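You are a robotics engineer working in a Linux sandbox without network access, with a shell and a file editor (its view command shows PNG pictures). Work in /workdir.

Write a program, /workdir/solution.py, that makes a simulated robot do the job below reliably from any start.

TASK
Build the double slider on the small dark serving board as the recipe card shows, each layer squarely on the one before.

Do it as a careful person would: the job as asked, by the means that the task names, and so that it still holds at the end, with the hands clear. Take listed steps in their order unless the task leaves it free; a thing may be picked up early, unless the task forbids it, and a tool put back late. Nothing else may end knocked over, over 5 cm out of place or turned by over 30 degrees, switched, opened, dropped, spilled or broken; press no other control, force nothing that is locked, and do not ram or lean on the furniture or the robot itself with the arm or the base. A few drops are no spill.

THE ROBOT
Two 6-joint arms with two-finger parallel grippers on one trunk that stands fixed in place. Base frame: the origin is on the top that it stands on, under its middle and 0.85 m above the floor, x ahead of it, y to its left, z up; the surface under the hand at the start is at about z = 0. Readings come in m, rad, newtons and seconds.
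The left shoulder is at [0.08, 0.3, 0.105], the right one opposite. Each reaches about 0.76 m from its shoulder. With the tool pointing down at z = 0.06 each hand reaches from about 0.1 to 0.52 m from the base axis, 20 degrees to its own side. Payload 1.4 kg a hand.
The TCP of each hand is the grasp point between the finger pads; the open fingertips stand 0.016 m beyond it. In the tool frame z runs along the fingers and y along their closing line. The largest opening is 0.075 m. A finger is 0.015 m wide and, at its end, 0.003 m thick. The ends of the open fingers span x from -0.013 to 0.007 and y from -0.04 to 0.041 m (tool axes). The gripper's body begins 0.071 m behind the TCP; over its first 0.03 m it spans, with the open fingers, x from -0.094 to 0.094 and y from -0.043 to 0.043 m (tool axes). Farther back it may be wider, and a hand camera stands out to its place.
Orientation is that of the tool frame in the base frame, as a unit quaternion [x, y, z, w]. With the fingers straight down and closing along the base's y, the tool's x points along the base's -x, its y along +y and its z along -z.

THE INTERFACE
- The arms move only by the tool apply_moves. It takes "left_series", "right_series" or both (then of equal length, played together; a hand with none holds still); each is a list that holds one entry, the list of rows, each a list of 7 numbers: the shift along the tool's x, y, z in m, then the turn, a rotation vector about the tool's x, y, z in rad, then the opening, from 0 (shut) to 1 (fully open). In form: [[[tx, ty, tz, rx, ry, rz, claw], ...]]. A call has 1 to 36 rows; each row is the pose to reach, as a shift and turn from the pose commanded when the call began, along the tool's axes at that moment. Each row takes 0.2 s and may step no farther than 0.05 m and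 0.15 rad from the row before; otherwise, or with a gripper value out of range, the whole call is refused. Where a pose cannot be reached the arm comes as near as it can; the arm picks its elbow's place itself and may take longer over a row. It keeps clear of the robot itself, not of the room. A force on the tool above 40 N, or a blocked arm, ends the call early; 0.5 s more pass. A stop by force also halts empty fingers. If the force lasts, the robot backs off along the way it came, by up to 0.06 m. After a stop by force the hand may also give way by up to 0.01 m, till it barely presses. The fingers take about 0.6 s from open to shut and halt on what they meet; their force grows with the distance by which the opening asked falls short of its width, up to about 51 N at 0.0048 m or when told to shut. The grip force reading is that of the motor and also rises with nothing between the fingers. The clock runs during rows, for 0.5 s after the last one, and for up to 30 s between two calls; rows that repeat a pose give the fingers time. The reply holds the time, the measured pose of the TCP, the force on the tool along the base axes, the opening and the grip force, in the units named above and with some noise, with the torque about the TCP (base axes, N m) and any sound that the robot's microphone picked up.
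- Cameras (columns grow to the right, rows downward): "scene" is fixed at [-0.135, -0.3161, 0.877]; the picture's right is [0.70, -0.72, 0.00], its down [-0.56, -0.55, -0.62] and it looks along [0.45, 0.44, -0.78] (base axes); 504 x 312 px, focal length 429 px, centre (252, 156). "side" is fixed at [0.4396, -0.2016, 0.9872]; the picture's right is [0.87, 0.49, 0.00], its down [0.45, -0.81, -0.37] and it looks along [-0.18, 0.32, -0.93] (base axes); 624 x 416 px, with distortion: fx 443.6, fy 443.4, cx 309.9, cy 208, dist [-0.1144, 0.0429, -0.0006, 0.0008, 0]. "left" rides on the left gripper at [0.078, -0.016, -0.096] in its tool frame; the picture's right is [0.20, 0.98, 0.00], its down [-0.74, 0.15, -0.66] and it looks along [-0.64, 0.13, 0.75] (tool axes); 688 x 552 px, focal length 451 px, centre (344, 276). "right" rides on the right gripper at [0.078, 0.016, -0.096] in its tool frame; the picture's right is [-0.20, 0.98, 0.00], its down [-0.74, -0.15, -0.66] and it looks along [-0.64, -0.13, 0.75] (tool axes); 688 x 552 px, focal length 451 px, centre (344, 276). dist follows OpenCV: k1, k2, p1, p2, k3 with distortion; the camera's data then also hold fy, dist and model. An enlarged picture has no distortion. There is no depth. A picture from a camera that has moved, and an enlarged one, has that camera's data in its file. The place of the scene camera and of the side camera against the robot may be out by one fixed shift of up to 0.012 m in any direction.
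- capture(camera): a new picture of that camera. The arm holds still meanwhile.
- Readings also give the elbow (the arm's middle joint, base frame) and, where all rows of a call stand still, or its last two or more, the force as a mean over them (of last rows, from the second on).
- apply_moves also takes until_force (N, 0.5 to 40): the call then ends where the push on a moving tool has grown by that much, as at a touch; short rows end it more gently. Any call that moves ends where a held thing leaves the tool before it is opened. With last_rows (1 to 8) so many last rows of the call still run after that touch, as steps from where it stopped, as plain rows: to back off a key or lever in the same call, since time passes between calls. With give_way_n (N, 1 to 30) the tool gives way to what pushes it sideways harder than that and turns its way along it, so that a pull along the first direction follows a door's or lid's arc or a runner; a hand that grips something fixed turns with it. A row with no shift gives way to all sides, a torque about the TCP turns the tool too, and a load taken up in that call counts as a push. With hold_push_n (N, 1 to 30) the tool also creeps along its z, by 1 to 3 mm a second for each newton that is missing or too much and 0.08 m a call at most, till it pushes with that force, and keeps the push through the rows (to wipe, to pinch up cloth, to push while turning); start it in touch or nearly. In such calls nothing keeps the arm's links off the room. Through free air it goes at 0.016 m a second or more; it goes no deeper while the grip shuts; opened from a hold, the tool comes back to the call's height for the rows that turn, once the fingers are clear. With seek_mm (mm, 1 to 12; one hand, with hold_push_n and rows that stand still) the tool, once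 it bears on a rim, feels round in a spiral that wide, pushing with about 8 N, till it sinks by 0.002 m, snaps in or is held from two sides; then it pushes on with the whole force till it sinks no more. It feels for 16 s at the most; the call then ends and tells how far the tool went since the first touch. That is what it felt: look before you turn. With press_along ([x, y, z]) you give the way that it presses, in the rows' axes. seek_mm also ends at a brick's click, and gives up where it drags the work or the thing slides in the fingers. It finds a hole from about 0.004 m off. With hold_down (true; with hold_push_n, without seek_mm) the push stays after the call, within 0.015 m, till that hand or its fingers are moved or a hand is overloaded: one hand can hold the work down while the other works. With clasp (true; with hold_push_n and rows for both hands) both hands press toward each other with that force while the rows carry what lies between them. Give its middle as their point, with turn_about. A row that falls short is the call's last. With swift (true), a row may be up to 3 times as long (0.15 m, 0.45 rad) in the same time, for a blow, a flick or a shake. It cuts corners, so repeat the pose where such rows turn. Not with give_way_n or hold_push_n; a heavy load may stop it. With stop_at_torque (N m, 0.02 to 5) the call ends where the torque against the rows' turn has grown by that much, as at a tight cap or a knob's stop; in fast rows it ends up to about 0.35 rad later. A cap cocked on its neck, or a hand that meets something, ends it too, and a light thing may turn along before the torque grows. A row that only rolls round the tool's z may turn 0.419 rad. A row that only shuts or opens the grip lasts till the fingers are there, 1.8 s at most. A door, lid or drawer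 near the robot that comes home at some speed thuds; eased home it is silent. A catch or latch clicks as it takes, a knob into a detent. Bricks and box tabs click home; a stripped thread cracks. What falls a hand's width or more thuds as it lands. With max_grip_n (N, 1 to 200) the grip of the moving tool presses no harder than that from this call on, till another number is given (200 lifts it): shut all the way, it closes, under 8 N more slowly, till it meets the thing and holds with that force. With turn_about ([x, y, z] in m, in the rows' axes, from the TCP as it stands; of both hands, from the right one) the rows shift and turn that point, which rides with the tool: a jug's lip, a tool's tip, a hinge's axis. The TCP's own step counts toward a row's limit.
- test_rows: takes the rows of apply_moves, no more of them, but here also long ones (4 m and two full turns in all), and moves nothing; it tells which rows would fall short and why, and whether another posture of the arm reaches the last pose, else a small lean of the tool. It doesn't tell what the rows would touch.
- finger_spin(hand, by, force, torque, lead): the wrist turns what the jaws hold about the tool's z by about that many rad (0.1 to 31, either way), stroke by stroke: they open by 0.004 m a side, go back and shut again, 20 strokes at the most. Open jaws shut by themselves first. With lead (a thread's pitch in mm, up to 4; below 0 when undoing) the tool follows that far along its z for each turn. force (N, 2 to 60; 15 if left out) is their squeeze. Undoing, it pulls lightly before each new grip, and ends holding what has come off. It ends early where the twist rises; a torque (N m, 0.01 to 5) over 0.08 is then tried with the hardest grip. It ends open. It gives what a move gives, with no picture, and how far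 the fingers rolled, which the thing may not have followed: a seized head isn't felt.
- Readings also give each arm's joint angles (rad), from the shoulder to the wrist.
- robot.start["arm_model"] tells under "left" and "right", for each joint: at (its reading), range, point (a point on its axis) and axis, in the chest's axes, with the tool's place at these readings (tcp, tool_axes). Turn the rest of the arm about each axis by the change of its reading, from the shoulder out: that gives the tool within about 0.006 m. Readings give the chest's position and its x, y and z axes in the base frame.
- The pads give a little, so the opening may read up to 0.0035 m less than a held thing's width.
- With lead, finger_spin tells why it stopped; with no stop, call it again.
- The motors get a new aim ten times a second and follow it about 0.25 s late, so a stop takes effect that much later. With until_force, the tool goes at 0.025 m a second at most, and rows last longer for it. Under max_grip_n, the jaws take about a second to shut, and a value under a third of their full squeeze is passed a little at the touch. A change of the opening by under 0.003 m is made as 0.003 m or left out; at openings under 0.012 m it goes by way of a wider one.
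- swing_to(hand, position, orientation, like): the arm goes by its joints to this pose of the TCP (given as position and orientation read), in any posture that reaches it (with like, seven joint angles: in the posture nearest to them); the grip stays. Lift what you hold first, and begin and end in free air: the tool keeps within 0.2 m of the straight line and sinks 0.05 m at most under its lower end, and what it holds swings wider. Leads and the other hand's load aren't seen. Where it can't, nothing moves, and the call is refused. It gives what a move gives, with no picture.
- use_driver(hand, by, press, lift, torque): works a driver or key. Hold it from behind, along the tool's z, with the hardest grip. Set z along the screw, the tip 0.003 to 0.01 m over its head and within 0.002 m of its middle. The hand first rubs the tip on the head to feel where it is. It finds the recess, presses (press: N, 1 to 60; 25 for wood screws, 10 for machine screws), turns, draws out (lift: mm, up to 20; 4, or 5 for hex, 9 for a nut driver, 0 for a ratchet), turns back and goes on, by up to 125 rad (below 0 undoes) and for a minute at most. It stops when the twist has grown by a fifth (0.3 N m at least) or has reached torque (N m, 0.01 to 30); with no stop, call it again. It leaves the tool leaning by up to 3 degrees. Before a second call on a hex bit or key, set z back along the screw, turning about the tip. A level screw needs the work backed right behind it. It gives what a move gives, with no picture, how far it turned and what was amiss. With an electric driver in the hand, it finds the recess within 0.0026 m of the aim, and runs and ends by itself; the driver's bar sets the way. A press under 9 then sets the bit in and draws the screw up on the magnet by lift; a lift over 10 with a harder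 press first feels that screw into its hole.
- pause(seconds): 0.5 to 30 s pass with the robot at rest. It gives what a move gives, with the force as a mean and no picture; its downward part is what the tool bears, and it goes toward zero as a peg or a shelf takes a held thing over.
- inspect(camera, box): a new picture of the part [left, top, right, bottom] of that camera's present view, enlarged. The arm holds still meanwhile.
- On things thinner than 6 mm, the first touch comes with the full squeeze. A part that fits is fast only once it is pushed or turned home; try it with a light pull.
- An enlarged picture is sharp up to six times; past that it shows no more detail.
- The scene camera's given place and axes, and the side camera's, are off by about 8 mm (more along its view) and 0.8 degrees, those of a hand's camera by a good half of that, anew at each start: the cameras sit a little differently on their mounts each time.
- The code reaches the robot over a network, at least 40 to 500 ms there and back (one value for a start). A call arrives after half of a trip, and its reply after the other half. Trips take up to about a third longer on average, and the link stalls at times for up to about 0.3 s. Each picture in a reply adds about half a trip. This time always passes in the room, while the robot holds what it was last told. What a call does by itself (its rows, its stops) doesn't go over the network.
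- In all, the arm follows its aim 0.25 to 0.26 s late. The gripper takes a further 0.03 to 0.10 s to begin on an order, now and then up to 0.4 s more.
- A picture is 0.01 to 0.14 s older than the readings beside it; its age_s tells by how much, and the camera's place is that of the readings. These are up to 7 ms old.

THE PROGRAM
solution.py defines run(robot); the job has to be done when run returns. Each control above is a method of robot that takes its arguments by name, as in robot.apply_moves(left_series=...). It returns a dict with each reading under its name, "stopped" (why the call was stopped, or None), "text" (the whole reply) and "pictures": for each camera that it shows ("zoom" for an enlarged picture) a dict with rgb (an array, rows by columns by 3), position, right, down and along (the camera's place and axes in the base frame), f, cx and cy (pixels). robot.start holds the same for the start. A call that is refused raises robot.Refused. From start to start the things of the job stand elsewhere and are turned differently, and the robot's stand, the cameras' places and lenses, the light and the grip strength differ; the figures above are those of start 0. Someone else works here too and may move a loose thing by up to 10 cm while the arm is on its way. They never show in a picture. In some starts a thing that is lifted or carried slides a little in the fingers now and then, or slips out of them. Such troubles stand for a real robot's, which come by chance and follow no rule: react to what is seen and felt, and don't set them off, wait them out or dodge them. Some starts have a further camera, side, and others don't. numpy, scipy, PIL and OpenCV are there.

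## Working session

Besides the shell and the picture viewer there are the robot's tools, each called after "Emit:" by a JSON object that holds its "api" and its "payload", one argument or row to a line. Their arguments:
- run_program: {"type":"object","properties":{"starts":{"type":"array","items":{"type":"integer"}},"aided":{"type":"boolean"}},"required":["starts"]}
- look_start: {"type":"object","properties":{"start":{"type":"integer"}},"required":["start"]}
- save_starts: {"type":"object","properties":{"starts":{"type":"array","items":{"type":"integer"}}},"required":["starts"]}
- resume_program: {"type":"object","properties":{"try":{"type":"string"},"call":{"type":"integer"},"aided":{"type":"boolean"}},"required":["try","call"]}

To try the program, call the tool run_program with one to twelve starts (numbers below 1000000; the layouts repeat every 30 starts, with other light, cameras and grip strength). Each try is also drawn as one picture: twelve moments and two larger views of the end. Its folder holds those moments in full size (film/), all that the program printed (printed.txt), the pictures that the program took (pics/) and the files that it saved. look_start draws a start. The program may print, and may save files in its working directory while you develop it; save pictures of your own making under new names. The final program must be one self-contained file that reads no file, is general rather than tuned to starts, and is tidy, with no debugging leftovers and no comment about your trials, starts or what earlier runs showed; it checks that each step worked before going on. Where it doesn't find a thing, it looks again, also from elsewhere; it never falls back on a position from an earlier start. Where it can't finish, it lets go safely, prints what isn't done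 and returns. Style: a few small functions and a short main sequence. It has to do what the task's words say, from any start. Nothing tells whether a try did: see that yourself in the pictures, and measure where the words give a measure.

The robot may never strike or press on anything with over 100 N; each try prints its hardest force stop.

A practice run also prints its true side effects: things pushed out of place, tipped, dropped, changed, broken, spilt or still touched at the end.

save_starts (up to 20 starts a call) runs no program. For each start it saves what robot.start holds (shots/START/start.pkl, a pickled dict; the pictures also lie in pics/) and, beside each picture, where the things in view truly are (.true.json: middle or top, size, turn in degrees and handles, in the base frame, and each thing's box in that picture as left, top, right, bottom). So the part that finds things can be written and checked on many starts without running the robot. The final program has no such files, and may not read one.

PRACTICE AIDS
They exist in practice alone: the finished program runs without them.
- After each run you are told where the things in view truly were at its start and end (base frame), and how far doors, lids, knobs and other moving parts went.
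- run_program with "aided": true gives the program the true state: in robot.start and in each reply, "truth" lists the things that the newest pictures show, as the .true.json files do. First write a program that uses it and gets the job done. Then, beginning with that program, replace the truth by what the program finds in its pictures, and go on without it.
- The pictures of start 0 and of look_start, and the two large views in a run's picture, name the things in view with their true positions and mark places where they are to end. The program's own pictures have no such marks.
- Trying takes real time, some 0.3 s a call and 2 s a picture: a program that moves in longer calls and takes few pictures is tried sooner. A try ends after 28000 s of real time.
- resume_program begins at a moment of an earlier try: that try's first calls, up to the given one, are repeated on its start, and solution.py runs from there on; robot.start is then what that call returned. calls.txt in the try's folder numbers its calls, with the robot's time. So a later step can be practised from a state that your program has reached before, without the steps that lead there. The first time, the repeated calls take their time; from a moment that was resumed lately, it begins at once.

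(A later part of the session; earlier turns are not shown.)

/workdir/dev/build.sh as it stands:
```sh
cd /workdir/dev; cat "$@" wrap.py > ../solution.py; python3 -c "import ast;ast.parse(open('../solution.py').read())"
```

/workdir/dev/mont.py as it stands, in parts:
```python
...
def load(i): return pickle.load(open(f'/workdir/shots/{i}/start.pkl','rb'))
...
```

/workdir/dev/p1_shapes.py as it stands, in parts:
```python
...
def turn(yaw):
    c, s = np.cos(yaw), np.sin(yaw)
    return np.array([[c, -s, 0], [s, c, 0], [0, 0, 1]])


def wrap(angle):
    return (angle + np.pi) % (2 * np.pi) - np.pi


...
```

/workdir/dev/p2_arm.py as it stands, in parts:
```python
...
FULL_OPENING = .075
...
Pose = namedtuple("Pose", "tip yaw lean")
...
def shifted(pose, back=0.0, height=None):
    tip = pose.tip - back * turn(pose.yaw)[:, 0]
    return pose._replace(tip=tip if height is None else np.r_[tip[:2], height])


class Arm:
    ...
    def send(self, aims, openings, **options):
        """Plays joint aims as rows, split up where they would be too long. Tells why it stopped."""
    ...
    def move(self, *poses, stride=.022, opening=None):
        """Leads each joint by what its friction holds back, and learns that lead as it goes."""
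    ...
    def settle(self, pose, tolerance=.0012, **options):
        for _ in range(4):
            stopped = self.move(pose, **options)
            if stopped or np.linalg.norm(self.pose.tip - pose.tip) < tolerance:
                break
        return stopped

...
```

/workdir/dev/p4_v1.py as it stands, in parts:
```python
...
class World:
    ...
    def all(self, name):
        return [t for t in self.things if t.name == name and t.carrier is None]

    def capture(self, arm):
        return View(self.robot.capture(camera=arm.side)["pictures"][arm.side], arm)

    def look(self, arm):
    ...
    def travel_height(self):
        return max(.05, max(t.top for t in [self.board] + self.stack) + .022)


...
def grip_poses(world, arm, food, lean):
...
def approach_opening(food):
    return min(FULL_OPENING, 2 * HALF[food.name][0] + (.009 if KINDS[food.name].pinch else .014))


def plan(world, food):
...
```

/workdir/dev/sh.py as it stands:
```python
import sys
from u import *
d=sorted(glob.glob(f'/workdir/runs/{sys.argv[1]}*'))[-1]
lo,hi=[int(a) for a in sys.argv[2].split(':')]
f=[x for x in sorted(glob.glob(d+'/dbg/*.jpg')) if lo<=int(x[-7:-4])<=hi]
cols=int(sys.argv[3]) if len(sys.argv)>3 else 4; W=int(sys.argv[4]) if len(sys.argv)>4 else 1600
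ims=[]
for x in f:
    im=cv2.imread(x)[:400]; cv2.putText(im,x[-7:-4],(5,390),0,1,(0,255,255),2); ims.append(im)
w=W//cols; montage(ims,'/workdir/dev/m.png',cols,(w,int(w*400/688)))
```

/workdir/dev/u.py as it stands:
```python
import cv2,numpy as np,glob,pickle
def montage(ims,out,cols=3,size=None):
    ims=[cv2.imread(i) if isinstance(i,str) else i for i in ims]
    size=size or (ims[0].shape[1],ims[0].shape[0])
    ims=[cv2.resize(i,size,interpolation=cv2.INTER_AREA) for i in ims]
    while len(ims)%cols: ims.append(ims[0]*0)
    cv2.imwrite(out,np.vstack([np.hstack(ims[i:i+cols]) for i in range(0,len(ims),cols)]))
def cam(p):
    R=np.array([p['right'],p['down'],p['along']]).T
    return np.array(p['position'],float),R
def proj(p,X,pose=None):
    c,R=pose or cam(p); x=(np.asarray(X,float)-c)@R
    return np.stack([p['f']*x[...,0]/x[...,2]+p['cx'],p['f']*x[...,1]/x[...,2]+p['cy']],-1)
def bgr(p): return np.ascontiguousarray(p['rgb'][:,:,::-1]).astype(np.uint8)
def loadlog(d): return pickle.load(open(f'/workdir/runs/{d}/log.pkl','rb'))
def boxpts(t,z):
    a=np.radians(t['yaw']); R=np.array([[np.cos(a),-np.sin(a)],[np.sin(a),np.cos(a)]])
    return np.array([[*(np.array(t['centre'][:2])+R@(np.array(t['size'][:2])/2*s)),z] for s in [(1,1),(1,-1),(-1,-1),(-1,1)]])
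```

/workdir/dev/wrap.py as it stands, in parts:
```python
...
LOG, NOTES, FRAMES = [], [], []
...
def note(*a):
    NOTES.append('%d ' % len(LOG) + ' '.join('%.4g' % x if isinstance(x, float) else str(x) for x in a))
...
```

View /workdir/dev/m.png

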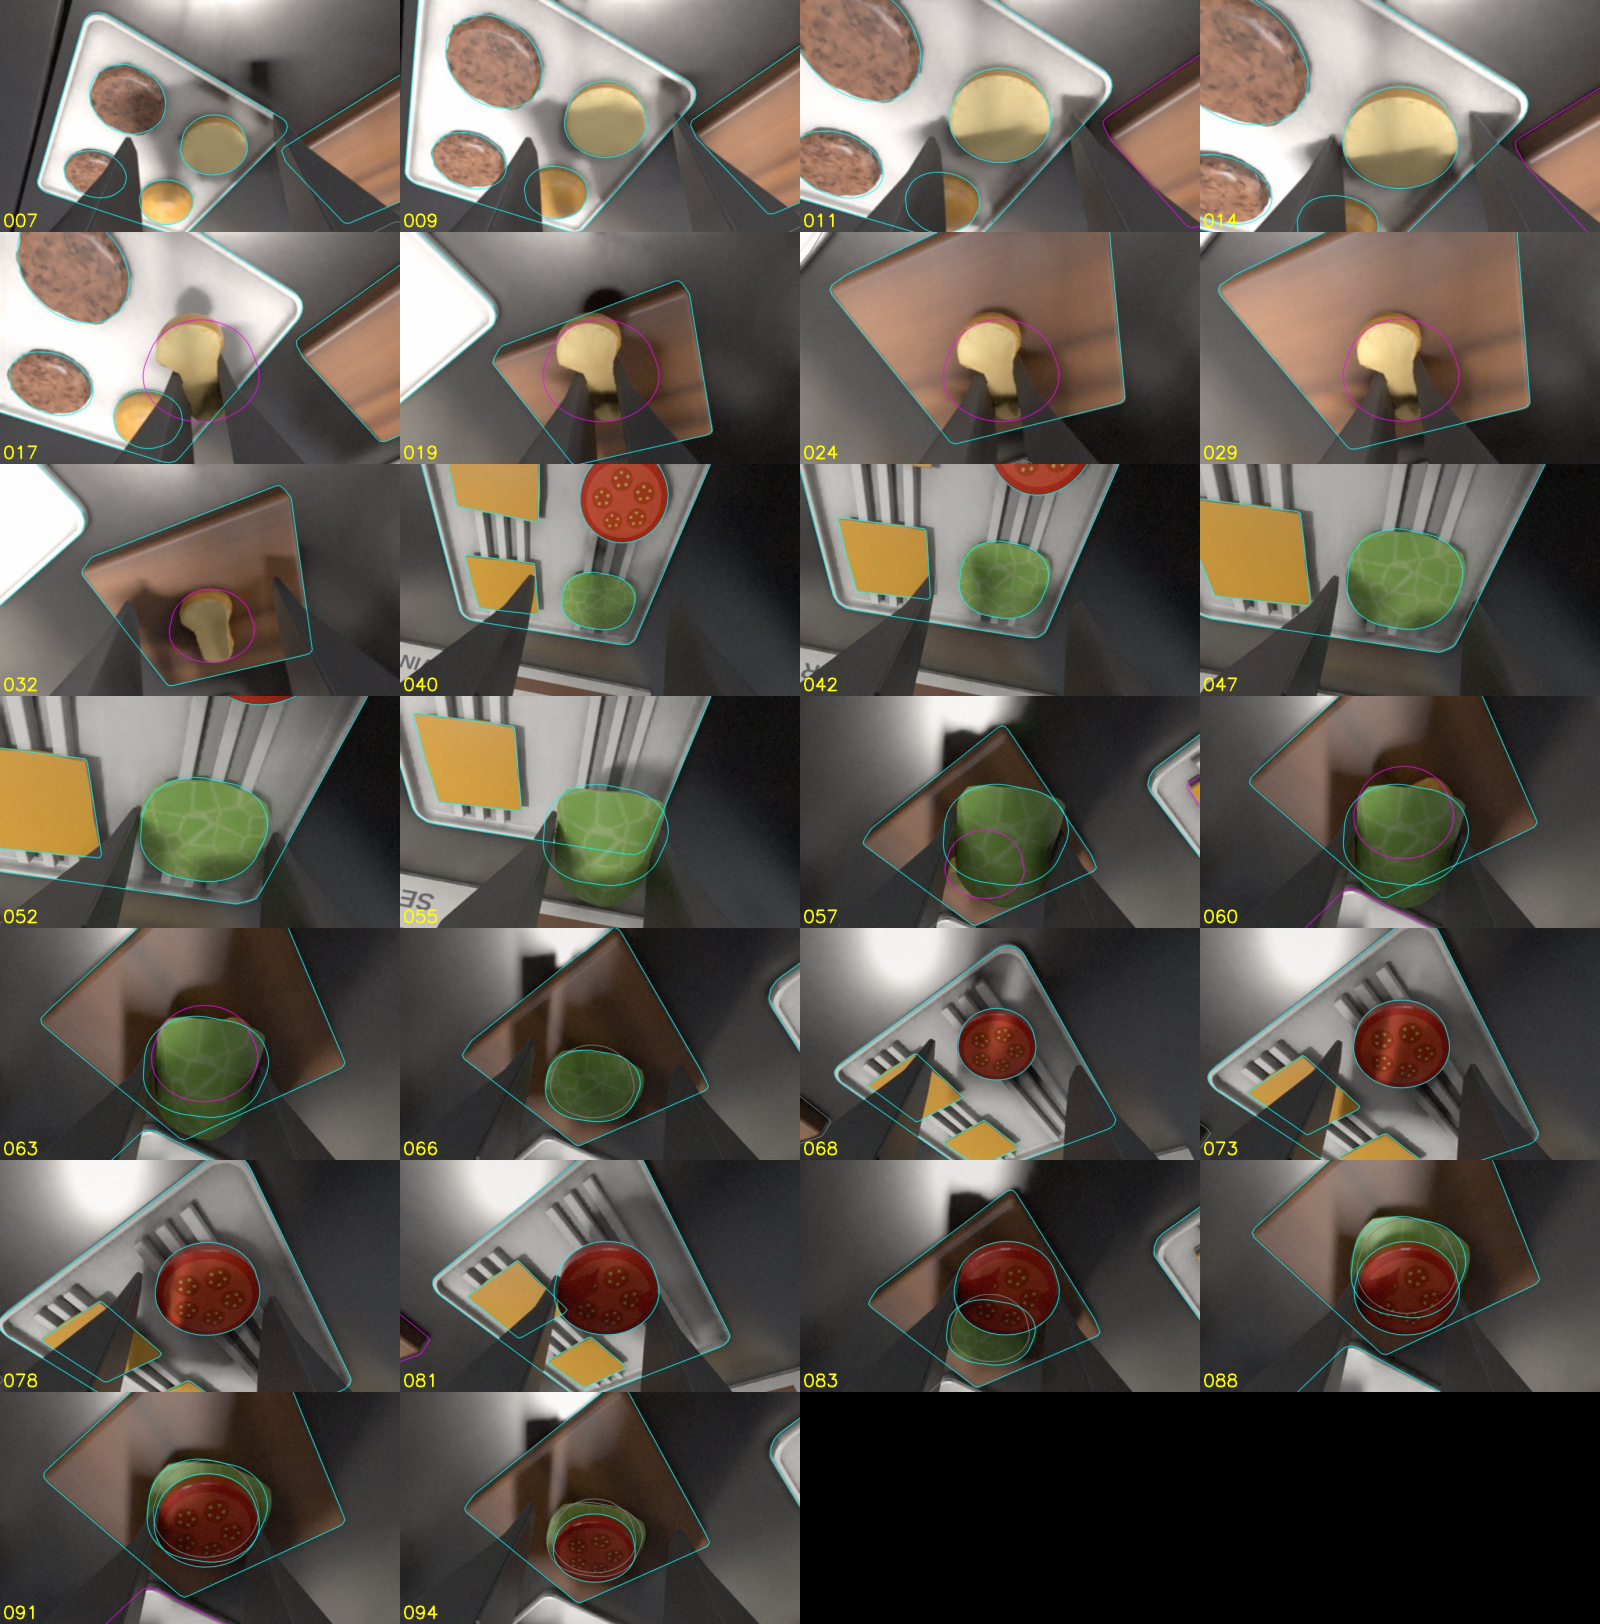

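```bash
cd /workdir/dev; cat > lg.py <<'E'
import pickle,glob,sys,numpy as np
np.set_printoptions(precision=1,suppress=True,linewidth=220)
def ld(n): return pickle.load(open(sorted(glob.glob(f'/workdir/runs/{n}*'))[-1]+'/log.pkl','rb'))
if __name__=='__main__':
  st,L,F=ld(sys.argv[1]); lo,hi=map(int,sys.argv[2].split(':'))
  for i,(n,k,r) in enumerate(L,1):
    if lo<=i<=hi and n=='apply_moves':
        h='left' if 'left_series' in k else 'right'; rows=np.array(k[h+'_series'][0])
        print(i,h[0],len(rows),'%.1f'%r['time_s'],rows[-1,:6]*1e3,'%.1f'%(rows[-1,6]*75),'|',np.array(r[h+'_position'])*1e3,r[h+'_grip_width'],r[h+'_gripper_force'],r[h+'_wrist_force'],(r['stopped'] or '')[:30], r.get('sound',''))
E
python3 lg.py 007 10:32;  python3 lg.py 007 52:55; python3 lg.py 007 78:82; python3 lg.py 007 95:122; python3 -c "
from lg import *
st,L,F=ld('007'); print(L[14][2]['text']); print(L[14][2].keys())"
```

```text
10 r 3 12.4 [-20.1  -1.1  30.8 -24.6  -1.5 -15.5] 70.8 | [ 271.6 -111.3   44.4] 0.0711 0.1 [-4.9, -3.1, -1.1]  
12 r 5 14.3 [10.3 -0.4 28.2 -2.7 27.7 22.8] 70.8 | [ 272.2 -111.4   23.3] 0.0711 0.0 [-0.6, 0.8, 2.3]  
13 r 2 15.3 [ 0.  -0.   1.   0.1  1.7  0. ] 70.8 | [ 271.9 -111.5   21.9] 0.0711 0.1 [-0.7, 1.3, 2.8]  
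15 r 2 19.3 [0. 0. 0. 0. 0. 0.] 0.0 | [ 271.6 -112.1   20.6] 0.0241 2.7 [-0.5, -0.6, 2.4]  
16 r 5 20.9 [ -4.4   1.3 -57.9  -2.8 -40.2  -0.6] 0.0 | [ 270.5 -113.4   63.1] 0.0182 3.0 [-0.8, -0.4, -3.8]  
18 r 8 23.8 [  19.4  129.9   10.1   -5.3   41.3 -466.4] 0.0 | [178.4 -21.7  64.4] 0.0146 3.0 [-2.3, -7.8, -2.2]  
20 r 4 25.4 [-53.8  -2.1  14.3  18.7  -6.   -4.8] 0.0 | [200.8  27.1  52.6] 0.0145 2.4 [-2.8, -7.1, -2.4]  
21 r 2 26.4 [ -5.4   1.    1.8  -0.7 -20.5  20.3] 0.0 | [201.1  28.9  51.4] 0.0145 3.1 [-2.3, -8.7, -1.6]  
22 r 2 27.4 [  6.5   2.1  -5.4 -19.4  -4.6 -18.7] 0.0 | [200.3  27.   49.7] 0.0145 2.6 [2.8, 6.9, 0.6]  
23 r 2 28.7 [-0.4 -2.4 -0.6 19.2 -3.3 17.3] 0.0 | [201.   27.8  48.8] 0.0145 2.3 [2.4, 5.8, 0.1]  
25 r 3 30.1 [  2.4  -4.5  21.7   1.2  33.3 -10.4] 0.0 | [202.3  26.7  40.7] 0.0145 2.4 [-0.2, 0.8, 3.4]  
26 r 2 31.1 [ -3.8   3.4  -6.3 -20.3  -6.5  -1.3] 0.0 | [201.8  26.7  40.6] 0.0145 2.4 [-3.5, -8.1, -0.8]  
27 r 2 32.0 [ -5.5   0.1   0.8  -0.4 -21.1  -0.4] 0.0 | [202.9  29.4  40.5] 0.0145 2.6 [-4.0, -6.7, -1.3]  
28 r 2 33.0 [  5.9   0.1  -7.3  -0.7 -10.1  -0.2] 0.0 | [203.1  29.3  41. ] 0.0145 2.2 [1.6, 5.5, 0.4]  
30 r 9 36.2 [0. 0. 0. 0. 0. 0.] 75.0 | [202.5  29.3  40.8] 0.075 0.0 [-0.5, 0.7, -0.9]  
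31 r 7 38.2 [ 39.1  -0.3 -26.1  -0.5  -0.4  -0. ] 75.0 | [186.6  -8.4  65.4] 0.075 0.1 [2.4, 6.9, 1.2]  
53 l 6 62.5 [0. 0. 0. 0. 0. 0.] 54.0 | [398.4 256.1  23.3] 0.0524 0.0 [2.9, -0.4, -0.9]  
54 l 6 64.3 [  2.    2.5 -56.6   0.3  -3.4  -0.1] 54.0 | [398.8 256.1  72.5] 0.0524 0.1 [-1.4, 0.4, -4.3]  
79 l 2 92.4 [0. 0. 0. 0. 0. 0.] 0.0 | [307.9 262.6  31.6] 0.0496 3.1 [4.7, 0.4, -0.2]  
80 l 5 94.0 [ -4.5   4.9 -53.  -22.2 -32.5  -1.1] 0.0 | [310.5 262.7  76.7] 0.0496 2.9 [-0.9, -0.1, -4.3]  
82 l 12 97.2 [ -54.4 -205.7    6.1  -38.8   28.2  190.1] 0.0 | [189.8  89.   74.7] 0.0496 2.7 [-1.5, 6.4, -3.0]  
95 l 10 111.7 [ 131.6   78.4  -51.9   30.2   33.2 -536.5] 75.0 | [206.9 221.9 138.5] 0.0746 0.1 [2.3, -4.0, 2.8]  
96 r 7 113.7 [ -51.2  -33.3   60.1   -3.5   18.4 -316.4] 75.0 | [ 261.5 -206.    82.3] 0.075 0.1 [-0.9, 0.6, 3.0]  
98 r 4 115.3 [-17.4   0.4  43.3  15.6  14.8  12.8] 71.6 | [ 272.9 -192.3   38.5] 0.0721 0.1 [0.5, -1.6, 3.1]  
100 r 5 117.2 [ 0.7  1.8 18.8  3.   2.1 -5.1] 71.6 | [ 269.8 -192.    19.8] 0.0721 0.1 [0.7, -0.9, 3.5]  
101 r 2 118.2 [ -2.7  -1.8  -6.1  10.2 -29.8 -19.2] 71.6 | [ 270.  -192.    20.1] 0.0719 0.0 [3.7, 1.7, 2.7]  
102 r 2 119.2 [ -1.4   2.5   0.2 -15.4  -9.3  -2.7] 71.6 | [ 269.7 -191.7   20. ] 0.0721 0.0 [5.4, 2.0, 1.9]  
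103 r 2 120.2 [-9.3 -3.4 -0.   2.3 -6.3 -2.5] 71.6 | [ 271.7 -191.    20. ] 0.0721 0.0 [-4.7, -3.1, -0.5]  
105 r 2 122.8 [0. 0. 0. 0. 0. 0.] 0.0 | [ 274.3 -189.6   19.6] 0.0464 2.5 [-3.1, -2.4, 0.7]  
106 r 7 124.8 [  1.6  -0.8 -69.9  -0.2 -10.1  -1.4] 0.0 | [ 275.6 -190.1   82.4] 0.0428 2.2 [-0.9, -0.7, -4.6]  
108 r 10 127.6 [ -74.4  180.7   11.1   -0.1   44.5 -235.1] 0.0 | [185.  -18.4  83.3] 0.0427 2.3 [-2.9, -7.4, -2.0]  
110 r 4 128.9 [-54.3   6.1   6.7 -16.8  -3.2 -28. ] 0.0 | [198.1  11.4  81.2] 0.0427 2.2 [-3.3, -9.1, -2.4]  
111 r 3 130.1 [ 0.  -1.5  0.3 15.6  2.8 -3. ] 0.0 | [195.2  10.1  81.3] 0.0427 2.6 [-2.9, -9.3, -1.9]  
112 r 3 131.3 [ 0.  -0.   0.3  0.   3.  -0.2] 0.0 | [194.4   9.3  81.7] 0.0427 2.4 [-3.4, -10.0, -2.6]  
113 r 3 132.5 [-0.3 -0.1  0.3  0.   1.7 -3. ] 0.0 | [194.3   8.8  80.9] 0.0427 2.9 [-3.6, -9.0, -2.8]  
115 r 8 134.5 [ -9.8  -1.7  13.5 -15.3 -42.1   9.4] 0.0 | [196.4  11.   71.1] 0.0428 2.7 [-4.4, -6.1, -0.5]  
116 r 6 136.3 [  8.6   3.7  -1.4   0.1  38.6 -12. ] 0.0 | [193.3   8.8  71.4] 0.0428 3.2 [-2.9, -8.2, -2.7]  
117 r 7 138.3 [-0.2 -3.3  0.3 -0.   2.1  6. ] 0.0 | [194.3   7.9  71.4] 0.0428 3.0 [-3.4, -7.9, -1.7]  
118 r 7 139.9 [-0.3 -0.1  0.3  0.   1.6 -2.8] 0.0 | [191.9   3.1  71.5] 0.0428 2.6 [-4.1, -7.6, -1.8]  
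120 r 9 142.9 [0. 0. 0. 0. 0. 0.] 75.0 | [192.    3.4  71.7] 0.0748 0.0 [0.0, 0.1, -0.6]  
121 r 7 144.9 [ 76.4   0.4 -27.3  -0.  -16.8  -0.3] 75.0 | [163.1 -60.   97.5] 0.0748 0.1 [2.6, 4.9, 2.5]  
time_s: 19.3
left_position: [0.3948, 0.2932, 0.1213]
left_orientation: [-0.002, 1.0, -0.007, -0.006]
left_wrist_force: [-0.5, 0.1, 0.1]
left_mean force: [0.03, -0.06, -0.19]
left_wrist_torque: [-0.02, 0.0, -0.01]
left_grip_width: 0.075
left_gripper_force: 0.1
left_joint angles: [0.012, 0.429, 0.0, 1.319, 1.405, 1.557, 0.014]
left_elbow: [0.1899, 0.2978, 0.3452]
right_position: [0.2716, -0.1121, 0.0206]
right_orientation: [-0.332, 0.943, 0.005, 0.004]
right_wrist_force: [-0.5, -0.6, 2.4]
right_mean force: [-0.99, 0.2, 2.55]
right_wrist_torque: [-0.07, -0.01, 0.03]
right_grip_width: 0.0241
right_gripper_force: 2.7
right_joint angles: [0.717, 0.276, 0.0, 1.932, 0.923, 1.564, 0.038]
right_elbow: [0.129, -0.2399, 0.3591]
right joints allow a turn about the tool's z of: [2.094, -2.094]
chest position: [-0.0, 0.0001, 0.105]
chest axes: [[1.0, 0.0, 0.0], [0.0, 1.0, 0.0], [0.0, 0.0, 1.0]]
dict_keys(['stopped', 'text', 'time_s', 'left_position', 'left_orientation', 'left_wrist_force', 'left_mean force', 'left_wrist_torque', 'left_grip_width', 'left_gripper_force', 'left_joint angles', 'left_elbow', 'right_position', 'right_orientation', 'right_wrist_force', 'right_mean force', 'right_wrist_torque', 'right_grip_width', 'right_gripper_force', 'right_joint angles', 'right_elbow', "right joints allow a turn about the tool's z of", 'chest position', 'chest axes', 'truth', 'pictures'])
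```

```bash
cd /workdir/dev; python3 -c "
from lg import *
st,L,F=ld('007')
import re
known=None
for i,(n,k,r) in enumerate(L,1):
    if n=='apply_moves':
        x=[l for l in r['text'].split('\n') if not re.match(r'(time_s|left_|right_|chest|(left|right) joints allow)',l)]
        if x: print(i,x)
np.set_printoptions(precision=3)
for i in (18,20,108,110,111,113,115,118): print(i,L[i-1][2]['right_joint angles'],L[i-1][2]['right_elbow'],L[i-1][2]['left_position'])
print(st['arm_model']['right']['range'])
"; python3 sh.py 007 96:180
```

```text
110 ['right hand out of reach, approached as far as the arm can: row 2 (row 2: the arm would meet the other arm; short by 0.006 m and 0.0 rad)']
115 ['right hand out of reach, approached as far as the arm can: row 6 (row 6: the arm would meet the other arm; short by 0.005 m and 0.0 rad)']
118 ['right hand out of reach, approached as far as the arm can: row 5 (row 5: the arm would meet the other arm; short by 0.005 m and 0.0 rad)', 'the right forearm leant on something, up to 4 N']
162 ['stopped in row 4 (right hand): the held thing left the tool; the commanded pose is now the measured one']
171 ['the right forearm leant on something, up to 6 N']
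172 ['the right forearm leant on something, up to 6 N']
232 ['right hand out of reach, approached as far as the arm can: row 1 (row 1: the arm would meet the other arm; short by 0.032 m and 0.052 rad)']
233 ['right hand out of reach, approached as far as the arm can: row 1 (row 1: the arm would meet the other arm; short by 0.005 m and 0.017 rad)']
234 ['right hand out of reach, approached as far as the arm can: row 1 (row 1: the arm would meet the other arm; short by 0.006 m and 0.017 rad)']
235 ['right hand out of reach, approached as far as the arm can: row 1 (row 1: the arm would meet the other arm; short by 0.006 m and 0.017 rad)']
238 ['right hand out of reach, approached as far as the arm can: row 1 (row 1: the arm would meet the other arm; short by 0.022 m and 0.017 rad)']
240 ['right hand out of reach, approached as far as the arm can: row 1 (row 1: the arm would meet the other arm; short by 0.026 m and 0.052 rad)']
18 [1.157, 0.298, 0.0, 1.721, 1.114, 1.56, 0.04] [0.099, -0.21, 0.357] [0.3948, 0.2932, 0.1213]
20 [1.157, 0.503, 0.0, 1.478, 1.143, 1.562, 0.031] [0.1192, -0.1649, 0.3358] [0.3948, 0.2932, 0.1213]
108 [1.145, 0.307, 0.0, 1.634, 1.192, 1.562, 0.024] [0.1009, -0.2091, 0.3568] [0.2062, 0.2231, 0.1382]
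110 [1.145, 0.435, 0.0, 1.468, 1.23, 1.559, 0.026] [0.1139, -0.1809, 0.345] [0.2059, 0.2248, 0.1385]
111 [1.152, 0.438, 0.0, 1.463, 1.244, 1.562, 0.03] [0.114, -0.179, 0.3439] [0.2054, 0.2249, 0.1385]
113 [1.154, 0.443, 0.0, 1.459, 1.255, 1.562, 0.03] [0.114, -0.1781, 0.3441] [0.2052, 0.2253, 0.1384]
115 [1.148, 0.429, 0.0, 1.511, 1.185, 1.56, 0.03] [0.113, -0.181, 0.3449] [0.2048, 0.2255, 0.1381]
118 [1.15, 0.417, 0.0, 1.534, 1.201, 1.56, 0.03] [0.112, -0.1841, 0.346] [0.2042, 0.2257, 0.1379]
[[-2.58309, 3.01942], [-1.53589, 2.05949], [0.0, 0.0], [0.03491, 3.05433], [-1.53589, 1.53589], [0.03491, 3.10669], [-2.05949, 2.05949]]
```

View /workdir/runs/007_start0/film.png

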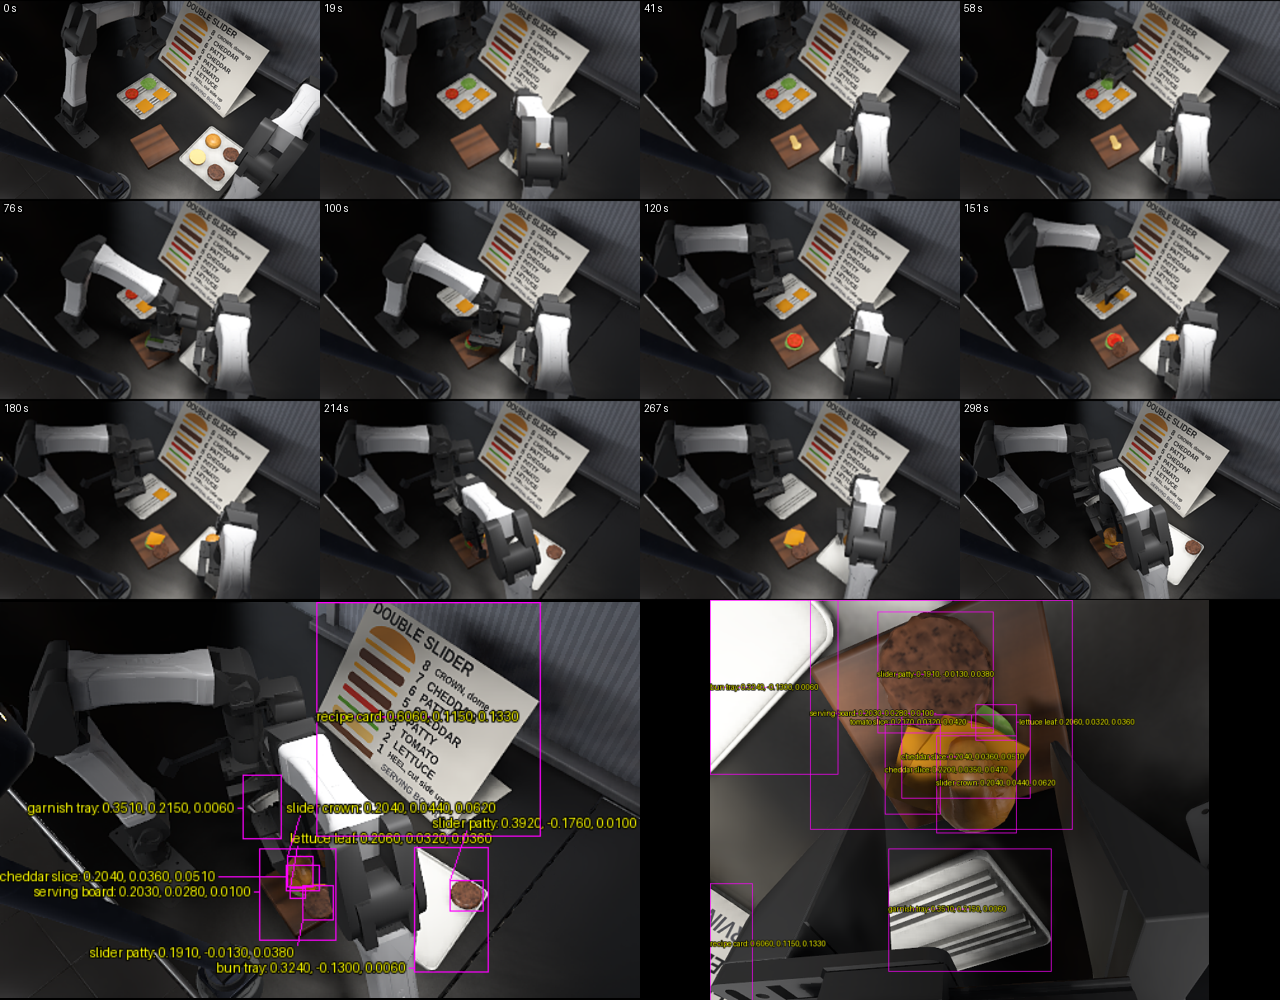

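```bash
cd /workdir/dev
cat > x1.py <<'E'
def park(world, arm):
    now = arm.pose
    bearing = .25 * np.sign(arm.pivots[0, 1])
    rest = Pose(np.r_[arm.pivots[0, :2] + .18 * turn(bearing)[:2, 0], .11], bearing, 0)
    arm.move(shifted(now, height=max(now.tip[2], world.travel_height())), rest, stride=.03)

def run(robot):
    world = World(robot)
    for name, k, opens in (("heel", 0, (.057, .055, .053, .051, .048)), ("crown", 0, (.057, .055, .053, .051, .048)), ("patty", 0, (.057, .055, .053, .051, .048)), ("tomato", 0, (.053, .051, .049, .047))):
        food = world.all(name)[k]
        arm, pose = plan(world, food)
        if arm.mount is None:
            park(world, arm); arm.move(shifted(pose, .06, .08), stride=.03); world.look(arm)
        arm.move(shifted(arm.pose, height=.06), shifted(pose, .02, .06), opening=FULL_OPENING); world.look(arm)
        aim = lambda: min(grip_poses(world, arm, food, pose.lean), key=lambda p: abs(wrap(p.yaw - pose.yaw)))
        arm.settle(shifted(aim(), height=food.top + .01), opening=approach_opening(food)); world.look(arm)
        goal = aim()
        for w in opens:
            arm.settle(goal, stride=.006)
            arm.send([arm.aim] * 2, [w] * 2, max_grip_n=3)
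            r = LOG[-1][2]; a = (r[arm.side + '_grip_width'], r[arm.side + '_gripper_force'])
            s = arm.move(shifted(goal, height=goal.tip[2] + .012), stride=.006)
            r = LOG[-1][2]; b = (r[arm.side + '_grip_width'], r[arm.side + '_gripper_force'])
            r = robot.capture(camera=arm.side); z = [t['centre'] for t in r['truth'] if name in t['name'] and np.linalg.norm(np.array(t['centre'][:2]) - goal.tip[:2]) < .03]
            note('TEST', name, w, a, b, z, s)
            arm.settle(goal, stride=.006)
            arm.send([arm.aim] * 2, [approach_opening(food)] * 2)
            world.look(arm)
        arm.move(shifted(arm.pose, height=.06))
E
sh build.sh p1_shapes.py p2_arm.py p3_see.py p4_v1.py x1.py
```

```text
(no output)
```

Emit:
{"api": "run_program", "payload": {
  "starts": [0,3],
  "aided": true
}}

```text
start 0: the program ran to its end; ended at 240 s after 213 calls; force stops 0; side effects: none; picture: runs/008_start0/film.png
truly, at the start (base frame, m): slider heel middle [0.273, -0.113, 0.012]; lettuce leaf middle [0.398, 0.252, 0.013], its own corners [[0.375, 0.279, 0.013], [0.372, 0.229, 0.013], [0.42, 0.226, 0.013], [0.423, 0.275, 0.013]], 100% lying open; tomato slice middle [0.308, 0.258, 0.017]; slider patty middle [0.274, -0.193, 0.011]; slider patty middle [0.365, -0.189, 0.01]; cheddar slice middle [0.303, 0.178, 0.013], its own corners [[0.278, 0.206, 0.013], [0.275, 0.154, 0.013], [0.328, 0.15, 0.013], [0.331, 0.203, 0.013]], 100% lying open; cheddar slice middle [0.393, 0.172, 0.013], its own corners [[0.366, 0.199, 0.013], [0.367, 0.146, 0.013], [0.42, 0.146, 0.013], [0.42, 0.199, 0.013]], 100% lying open; slider crown middle [0.363, -0.113, 0.015]; serving board middle [0.204, 0.026, 0.01], turned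 -15.0 degrees; garnish tray middle [0.351, 0.215, 0.006], turned -94.0 degrees; bun tray middle [0.318, -0.152, 0.006], turned -90.0 degrees; recipe card middle [0.606, 0.115, 0.133], turned -99.0 degrees
truly, at the end (base frame, m): slider heel middle [0.272, -0.12, 0.012]; lettuce leaf middle [0.399, 0.234, 0.013], its own corners [[0.381, 0.265, 0.013], [0.37, 0.216, 0.013], [0.416, 0.205, 0.013], [0.428, 0.253, 0.013]], 100% lying open; tomato slice middle [0.303, 0.266, 0.017]; slider patty middle [0.277, -0.196, 0.011]; slider patty middle [0.368, -0.193, 0.01]; cheddar slice middle [0.29, 0.181, 0.013], its own corners [[0.272, 0.214, 0.013], [0.257, 0.163, 0.013], [0.308, 0.148, 0.013], [0.323, 0.199, 0.013]], 100% lying open; cheddar slice middle [0.377, 0.156, 0.013], its own corners [[0.357, 0.187, 0.013], [0.346, 0.135, 0.013], [0.398, 0.124, 0.013], [0.409, 0.177, 0.013]], 100% lying open; slider crown middle [0.362, -0.118, 0.015]; serving board middle [0.204, 0.026, 0.01], turned -15.0 degrees; bun tray middle [0.321, -0.157, 0.006], turned -89.0 degrees; garnish tray middle [0.344, 0.206, 0.006], turned -107.0 degrees; recipe card middle [0.606, 0.115, 0.133], turned -99.0 degrees

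start 3: the program ran to its end; ended at 232 s after 228 calls; force stops 1, the hardest at 40 N; side effects: none; picture: runs/008_start3/film.png
truly, at the start (base frame, m): slider heel middle [0.27, -0.221, 0.012]; lettuce leaf middle [0.3, 0.167, 0.013], its own corners [[0.274, 0.191, 0.013], [0.277, 0.141, 0.013], [0.324, 0.145, 0.013], [0.322, 0.193, 0.013]], 100% lying open; tomato slice middle [0.21, 0.163, 0.017]; slider patty middle [0.273, -0.302, 0.011]; slider patty middle [0.365, -0.295, 0.01]; cheddar slice middle [0.214, 0.083, 0.013], its own corners [[0.186, 0.108, 0.013], [0.189, 0.055, 0.013], [0.242, 0.057, 0.013], [0.239, 0.111, 0.013]], 100% lying open; cheddar slice middle [0.304, 0.088, 0.013], its own corners [[0.275, 0.111, 0.013], [0.281, 0.058, 0.013], [0.334, 0.064, 0.013], [0.327, 0.118, 0.013]], 100% lying open; slider crown middle [0.36, -0.219, 0.015]; serving board middle [0.333, -0.062, 0.01], turned -174.0 degrees; bun tray middle [0.316, -0.259, 0.006], turned -88.0 degrees; garnish tray middle [0.257, 0.125, 0.006], turned -87.0 degrees; recipe card middle [0.582, -0.012, 0.133], turned -75.0 degrees
truly, at the end (base frame, m): slider heel middle [0.275, -0.214, 0.012]; lettuce leaf middle [0.3, 0.167, 0.013], its own corners [[0.274, 0.191, 0.013], [0.277, 0.141, 0.013], [0.324, 0.145, 0.013], [0.322, 0.193, 0.013]], 100% lying open; tomato slice middle [0.21, 0.163, 0.017]; slider patty middle [0.275, -0.296, 0.011]; slider patty middle [0.371, -0.286, 0.01]; cheddar slice middle [0.214, 0.083, 0.013], its own corners [[0.186, 0.108, 0.013], [0.189, 0.055, 0.013], [0.242, 0.057, 0.013], [0.239, 0.111, 0.013]], 100% lying open; cheddar slice middle [0.304, 0.088, 0.013], its own corners [[0.275, 0.111, 0.013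], [0.281, 0.058, 0.013], [0.334, 0.064, 0.013], [0.327, 0.118, 0.013]], 100% lying open; slider crown middle [0.367, -0.211, 0.015]; serving board middle [0.333, -0.062, 0.01], turned -174.0 degrees; bun tray middle [0.322, -0.251, 0.006], turned -89.0 degrees; garnish tray middle [0.257, 0.125, 0.006], turned -87.0 degrees; recipe card middle [0.582, -0.012, 0.133], turned -75.0 degrees
```

```bash
cd /workdir; grep -h TEST runs/008*/notes.txt | cut -c1-150
```

```text
16 TEST heel 0.057 (0.058, 0.0) (0.058, 0.1) [[0.273, -0.113, 0.012]] None
26 TEST heel 0.055 (0.0551, 0.2) (0.0551, 0.1) [[0.274, -0.113, 0.022]] None
33 TEST heel 0.053 (0.052, 0.3) (0.052, 0.3) [[0.273, -0.113, 0.022]] None
40 TEST heel 0.051 (0.0502, 0.6) (0.0502, 0.0) [[0.271, -0.115, 0.022]] None
47 TEST heel 0.048 (0.0474, 0.0) (0.0474, 0.3) [[0.271, -0.114, 0.02]] None
62 TEST crown 0.057 (0.0559, 0.0) (0.0559, 0.0) [[0.363, -0.114, 0.015]] None
69 TEST crown 0.055 (0.0532, 0.4) (0.0537, 0.0) [[0.362, -0.115, 0.015]] None
77 TEST crown 0.053 (0.0524, 0.1) (0.0524, 0.3) [[0.362, -0.114, 0.025]] None
88 TEST crown 0.051 (0.0495, 0.3) (0.0495, 0.8) [[0.361, -0.115, 0.027]] None
95 TEST crown 0.048 (0.0476, 0.5) (0.0476, 0.4) [[0.361, -0.115, 0.026]] None
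108 TEST patty 0.057 (0.0553, 0.7) (0.0553, 0.1) [[0.275, -0.194, 0.011]] None
120 TEST patty 0.055 (0.0536, 0.6) (0.0536, 0.5) [[0.274, -0.192, 0.02]] None
133 TEST patty 0.053 (0.057, 1.5) (0.053, 0.8) [[0.274, -0.196, 0.02]] None
140 TEST patty 0.051 (0.0513, 0.5) (0.0513, 0.6) [[0.277, -0.193, 0.02]] None
151 TEST patty 0.048 (0.052, 2.0) (0.0479, 1.7) [[0.277, -0.196, 0.018]] stopped in row 3 (right hand): the held thing left the tool; the commanded po
171 TEST tomato 0.053 (0.053, 1.2) (0.0529, 0.1) [[0.31, 0.259, 0.033]] None
183 TEST tomato 0.051 (0.052, 0.8) (0.0496, 2.8) [[0.315, 0.257, 0.037]] None
196 TEST tomato 0.049 (0.0496, 3.4) (0.0496, 2.3) [[0.312, 0.26, 0.029]] None
209 TEST tomato 0.047 (0.0502, 2.0) (0.0502, 2.4) [[0.306, 0.265, 0.024]] None
19 TEST heel 0.057 (0.058, 0.1) (0.058, 0.1) [[0.27, -0.221, 0.012]] None
28 TEST heel 0.055 (0.055, 0.1) (0.055, 0.5) [[0.271, -0.22, 0.023]] None
35 TEST heel 0.053 (0.0521, 0.1) (0.0521, 0.1) [[0.269, -0.222, 0.022]] None
43 TEST heel 0.051 (0.0493, 0.4) (0.0493, 0.1) [[0.27, -0.222, 0.022]] None
50 TEST heel 0.048 (0.0475, 0.9) (0.0475, 0.3) [[0.269, -0.223, 0.022]] None
68 TEST crown 0.057 (0.056, 0.5) (0.056, 0.1) [[0.36, -0.22, 0.015]] None
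77 TEST crown 0.055 (0.055, 0.1) (0.055, 0.2) [[0.358, -0.221, 0.024]] None
85 TEST crown 0.053 (0.0521, 0.0) (0.0521, 0.4) [[0.359, -0.221, 0.025]] None
94 TEST crown 0.051 (0.0493, 0.6) (0.0493, 0.7) [[0.359, -0.221, 0.027]] None
103 TEST crown 0.048 (0.0465, 0.3) (0.0464, 0.5) [[0.36, -0.218, 0.028]] None
118 TEST patty 0.057 (0.056, 0.2) (0.056, 0.0) [[0.272, -0.303, 0.012]] None
131 TEST patty 0.055 (0.0539, 1.2) (0.0538, 0.0) [[0.272, -0.302, 0.02]] None
139 TEST patty 0.053 (0.0514, 1.1) (0.0513, 1.0) [[0.272, -0.299, 0.02]] None
147 TEST patty 0.051 (0.0498, 2.0) (0.0497, 1.4) [[0.272, -0.301, 0.02]] None
157 TEST patty 0.048 (0.0544, 2.2) (0.0477, 1.9) [[0.273, -0.299, 0.017]] stopped in row 3 (right hand): the held thing left the tool; the commanded p
182 TEST tomato 0.053 (0.054, 0.0) (0.054, 0.1) [[0.21, 0.163, 0.017]] None
195 TEST tomato 0.051 (0.051, 0.0) (0.051, 0.1) [[0.21, 0.163, 0.017]] None
208 TEST tomato 0.049 (0.048, 0.0) (0.048, 0.1) [[0.21, 0.163, 0.017]] None
221 TEST tomato 0.047 (0.048, 0.1) (0.048, 0.0) [[0.21, 0.163, 0.017]] None
```

```bash
cd /workdir/dev; python3 sh.py 008_start0 0:220 6 1800; python3 lg.py 008_start3 160:186; sed -n '/^16[0-9]/,$p' ../runs/008_start3/notes.txt | head -12;  python3 lg.py 008_start0 158:186
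```

```text
161 r 4 173.7 [  3.5  -0.1 -67.5 -26.9   2.5   9. ] 71.6 | [ 267.6 -296.1   80.8] 0.0716 0.1 [-0.9, 1.1, -4.1]  
162 l 8 175.9 [ 171.3   52.5    1.2  -23.1    4.7 -243. ] 75.0 | [230.  345.6 126.8] 0.075 0.1 [5.3, -0.1, 2.2]  
163 l 16 179.7 [  94.5 -120.7   35.1   37.4  -91.9  983.9] 75.0 | [162.7 204.4  94.7] 0.075 0.1 [1.2, 2.1, 2.5]  
165 l 2 181.0 [0. 0. 0. 0. 0. 0.] 50.0 | [162.7 204.5  94.6] 0.05 0.1 [0.6, 1.2, 3.0]  
167 l 2 182.7 [0. 0. 0. 0. 0. 0.] 75.0 | [162.6 204.5  94.5] 0.075 0.0 [1.1, 1.1, 2.4]  
169 l 4 183.7 [-42.8  -3.5  16.3  51.2 -33.  -49. ] 75.0 | [162.8 207.2  85. ] 0.075 0.0 [-1.7, -2.0, 2.5]  
171 l 5 184.7 [-18.7   0.6  33.5   5.   -3.7 -10. ] 67.4 | [164.1 205.1  84.6] 0.067 0.1 [2.3, -2.8, 1.1]  
172 l 6 185.9 [-1.5 -0.1  0.1  2.8 -3.1 -5.8] 67.4 | [138.9 233.7 113.7] 0.067 0.0 [-3.1, -0.4, -3.3]  
173 l 9 187.1 [ 0.6 -1.1  1.2  3.1  3.3 -0.2] 67.4 | [121.4 256.8 133.5] 0.067 0.1 [-1.1, 0.1, -4.1]  
174 l 11 187.9 [ 0.6 -0.7  1.3  0.4  3.2 -0.2] 67.4 | [121.1 256.8 133.7] 0.067 0.1 [-0.9, 0.1, -3.9]  
176 l 32 188.8 [ 2.8  0.2 17.3  1.2  5.9  3.8] 67.4 | [121.1 256.8 133.7] 0.067 0.1 [-1.0, -0.1, -3.8]  
177 l 32 189.7 [ 0.7 -0.8  1.2  0.8  3.2 -0.2] 67.4 | [121.6 257.2 133.8] 0.067 0.0 [-1.4, -1.2, -3.6]  
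178 l 32 190.5 [ 0.7 -0.9  1.2  1.9  3.3 -0.2] 67.4 | [121.6 257.2 133.8] 0.067 0.1 [-1.7, -1.7, -4.2]  
179 l 32 191.3 [ 0.7 -0.9  1.2  1.9  3.3 -0.2] 67.4 | [122.1 257.7 133.9] 0.067 0.1 [-1.3, -2.2, -2.2]  
180 l 2 192.9 [0. 0. 0. 0. 0. 0.] 53.0 | [122.4 258.  133.9] 0.054 0.0 [-0.6, -2.1, -2.7]  
181 l 31 193.7 [ -1.   -1.6 -10.7   1.1   3.   -0.1] 53.0 | [122.4 257.9 134. ] 0.054 0.1 [-1.3, -2.5, -2.9]  
183 l 32 194.7 [ 2.5 -0.1 13.1  1.9  3.5 -0.3] 53.0 | [122.5 257.9 134. ] 0.054 0.1 [-1.8, -1.5, -1.9]  
184 l 32 195.5 [ 0.8 -0.9  1.2  1.6  3.3 -0.2] 53.0 | [123.1 258.8 134.1] 0.054 0.1 [-1.4, -2.7, -2.2]  
185 l 32 196.3 [ 0.8 -0.8  1.2  1.2  3.3 -0.2] 53.0 | [123.2 258.8 134.1] 0.054 0.0 [-0.3, -2.2, -1.9]  
186 l 32 197.1 [ 0.8 -0.8  1.2  1.3  3.3 -0.2] 53.0 | [123.1 258.6 134.1] 0.054 0.1 [1.1, 0.3, -1.0]  
160   look right crown 0.00/0.08 heel 0.08/0.32 patty 0.80/1.00 tray 0.00/0.23
168   look left tomato 0.91/1.00 cheddar 1.00/0.47 cheddar 1.00/1.00 lettuce 1.00/0.71 tray 0.90/0.58
170   look left tomato 0.91/1.00 cheddar 0.95/0.43 cheddar 0.97/1.00 lettuce 1.00/0.71 tray 0.94/0.52
175   look left tomato 0.88/1.00
182 TEST tomato 0.053 (0.054, 0.0) (0.054, 0.1) [[0.21, 0.163, 0.017]] None
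188   look left tomato 0.88/1.00
195 TEST tomato 0.051 (0.051, 0.0) (0.051, 0.1) [[0.21, 0.163, 0.017]] None
201   look left tomato 0.91/1.00
208 TEST tomato 0.049 (0.048, 0.0) (0.048, 0.1) [[0.21, 0.163, 0.017]] None
214   look left tomato 0.88/1.00
221 TEST tomato 0.047 (0.048, 0.1) (0.048, 0.0) [[0.21, 0.163, 0.017]] None
227   look left tomato 0.88/1.00
159 l 2 183.7 [0. 0. 0. 0. 0. 0.] 50.0 | [267.9 304.6  93.4] 0.05 0.0 [1.1, 0.6, 3.0]  
161 l 2 185.4 [0. 0. 0. 0. 0. 0.] 75.0 | [267.9 304.4  93.1] 0.075 0.0 [2.0, -0.3, 2.5]  
163 l 4 187.0 [-37.1   8.8  10.2   9.7  82.2 -25.2] 75.0 | [294.2 279.4  76.6] 0.075 0.1 [-5.9, 2.9, -3.3]  
165 l 3 188.4 [-19.7  -1.6  36.   -3.1   9.2  -4.9] 67.4 | [306.6 264.8  45.8] 0.067 0.0 [1.7, 2.0, 3.2]  
166 l 2 189.4 [ -7.9   5.6  -6.8 -17.8 -26.8  -1.1] 67.4 | [307.9 264.2  46.1] 0.067 0.1 [-7.0, 3.0, -2.4]  
168 l 4 191.0 [ 3.3 -7.9 23.2 28.6 10.5 -1.5] 67.4 | [309.2 262.4  30.1] 0.067 0.1 [0.2, 1.7, 3.5]  
169 l 2 193.4 [0. 0. 0. 0. 0. 0.] 53.0 | [311.  262.1  29. ] 0.053 1.2 [-0.2, 0.1, 1.1] stopped in row 2 (left hand):  
170 l 4 194.8 [  0.1   9.1 -26.8 -34.8 -24.7   3.4] 53.0 | [313.2 263.3  46.1] 0.0529 0.1 [-0.7, -1.2, -4.8]  
172 l 4 196.4 [ 1.8 -7.  26.2 22.8 33.  18.7] 53.0 | [313.7 263.7  35.4] 0.0529 0.4 [0.4, -0.1, 2.3]  
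173 l 3 197.6 [ -0.1  -1.8   1.4   3.1   1.5 -19.1] 53.0 | [313.1 263.3  34.4] 0.0529 1.2 [0.3, 1.6, 3.9]  
174 l 3 198.8 [ 0.4 -1.   1.4  4.1  3.1  0.3] 53.0 | [312.5 263.3  33.3] 0.0529 0.0 [0.3, 1.1, 3.0]  
175 l 2 199.8 [-0.2 -2.3  1.6 13.4 -1.7  0.1] 53.0 | [311.9 263.2  32. ] 0.0529 0.7 [0.3, 1.2, 2.8]  
176 l 2 201.0 [0. 0. 0. 0. 0. 0.] 67.4 | [311.3 263.1  31.4] 0.067 0.1 [0.3, 1.7, 2.2]  
178 l 2 202.2 [  1.2   0.7  -7.5 -17.1 -25.6  31.7] 67.4 | [308.8 264.3  30.8] 0.067 0.1 [6.4, -1.5, 0.5]  
179 l 2 203.2 [ 6.2 -4.7  7.9 36.  49.4  2.8] 67.4 | [307.8 264.7  31.1] 0.067 0.1 [0.5, 1.0, 2.1]  
180 l 2 204.2 [ -4.9   2.4   1.5 -12.8 -18.4 -22.8] 67.4 | [307.7 264.6  29. ] 0.067 0.1 [-0.3, 1.8, 2.4]  
181 l 2 206.7 [0. 0. 0. 0. 0. 0.] 51.0 | [308.4 264.6  28.5] 0.052 0.8 [0.2, -0.2, 0.3] stopped in row 2 (left hand):  
182 l 4 208.1 [ -6.2   4.9 -30.3 -29.6 -46.5  22.3] 51.0 | [313.7 263.2  48.9] 0.0496 2.8 [0.0, -0.1, -4.5]  
184 l 5 209.8 [  7.9  -4.5  29.2  20.4  49.3 -17.8] 51.0 | [312.1 264.5  34.1] 0.0496 3.5 [0.0, 1.1, 3.7]  
185 l 3 211.0 [ 0.5 -1.1  1.4  5.4  3.1  0.6] 51.0 | [311.7 264.9  33.7] 0.0496 2.9 [1.2, 0.0, 4.2]  
186 l 2 212.0 [-0.2 -2.3  1.5 12.2 -1.   1.1] 51.0 | [310.2 264.9  32. ] 0.0496 2.4 [0.0, 0.5, 3.2]  
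```

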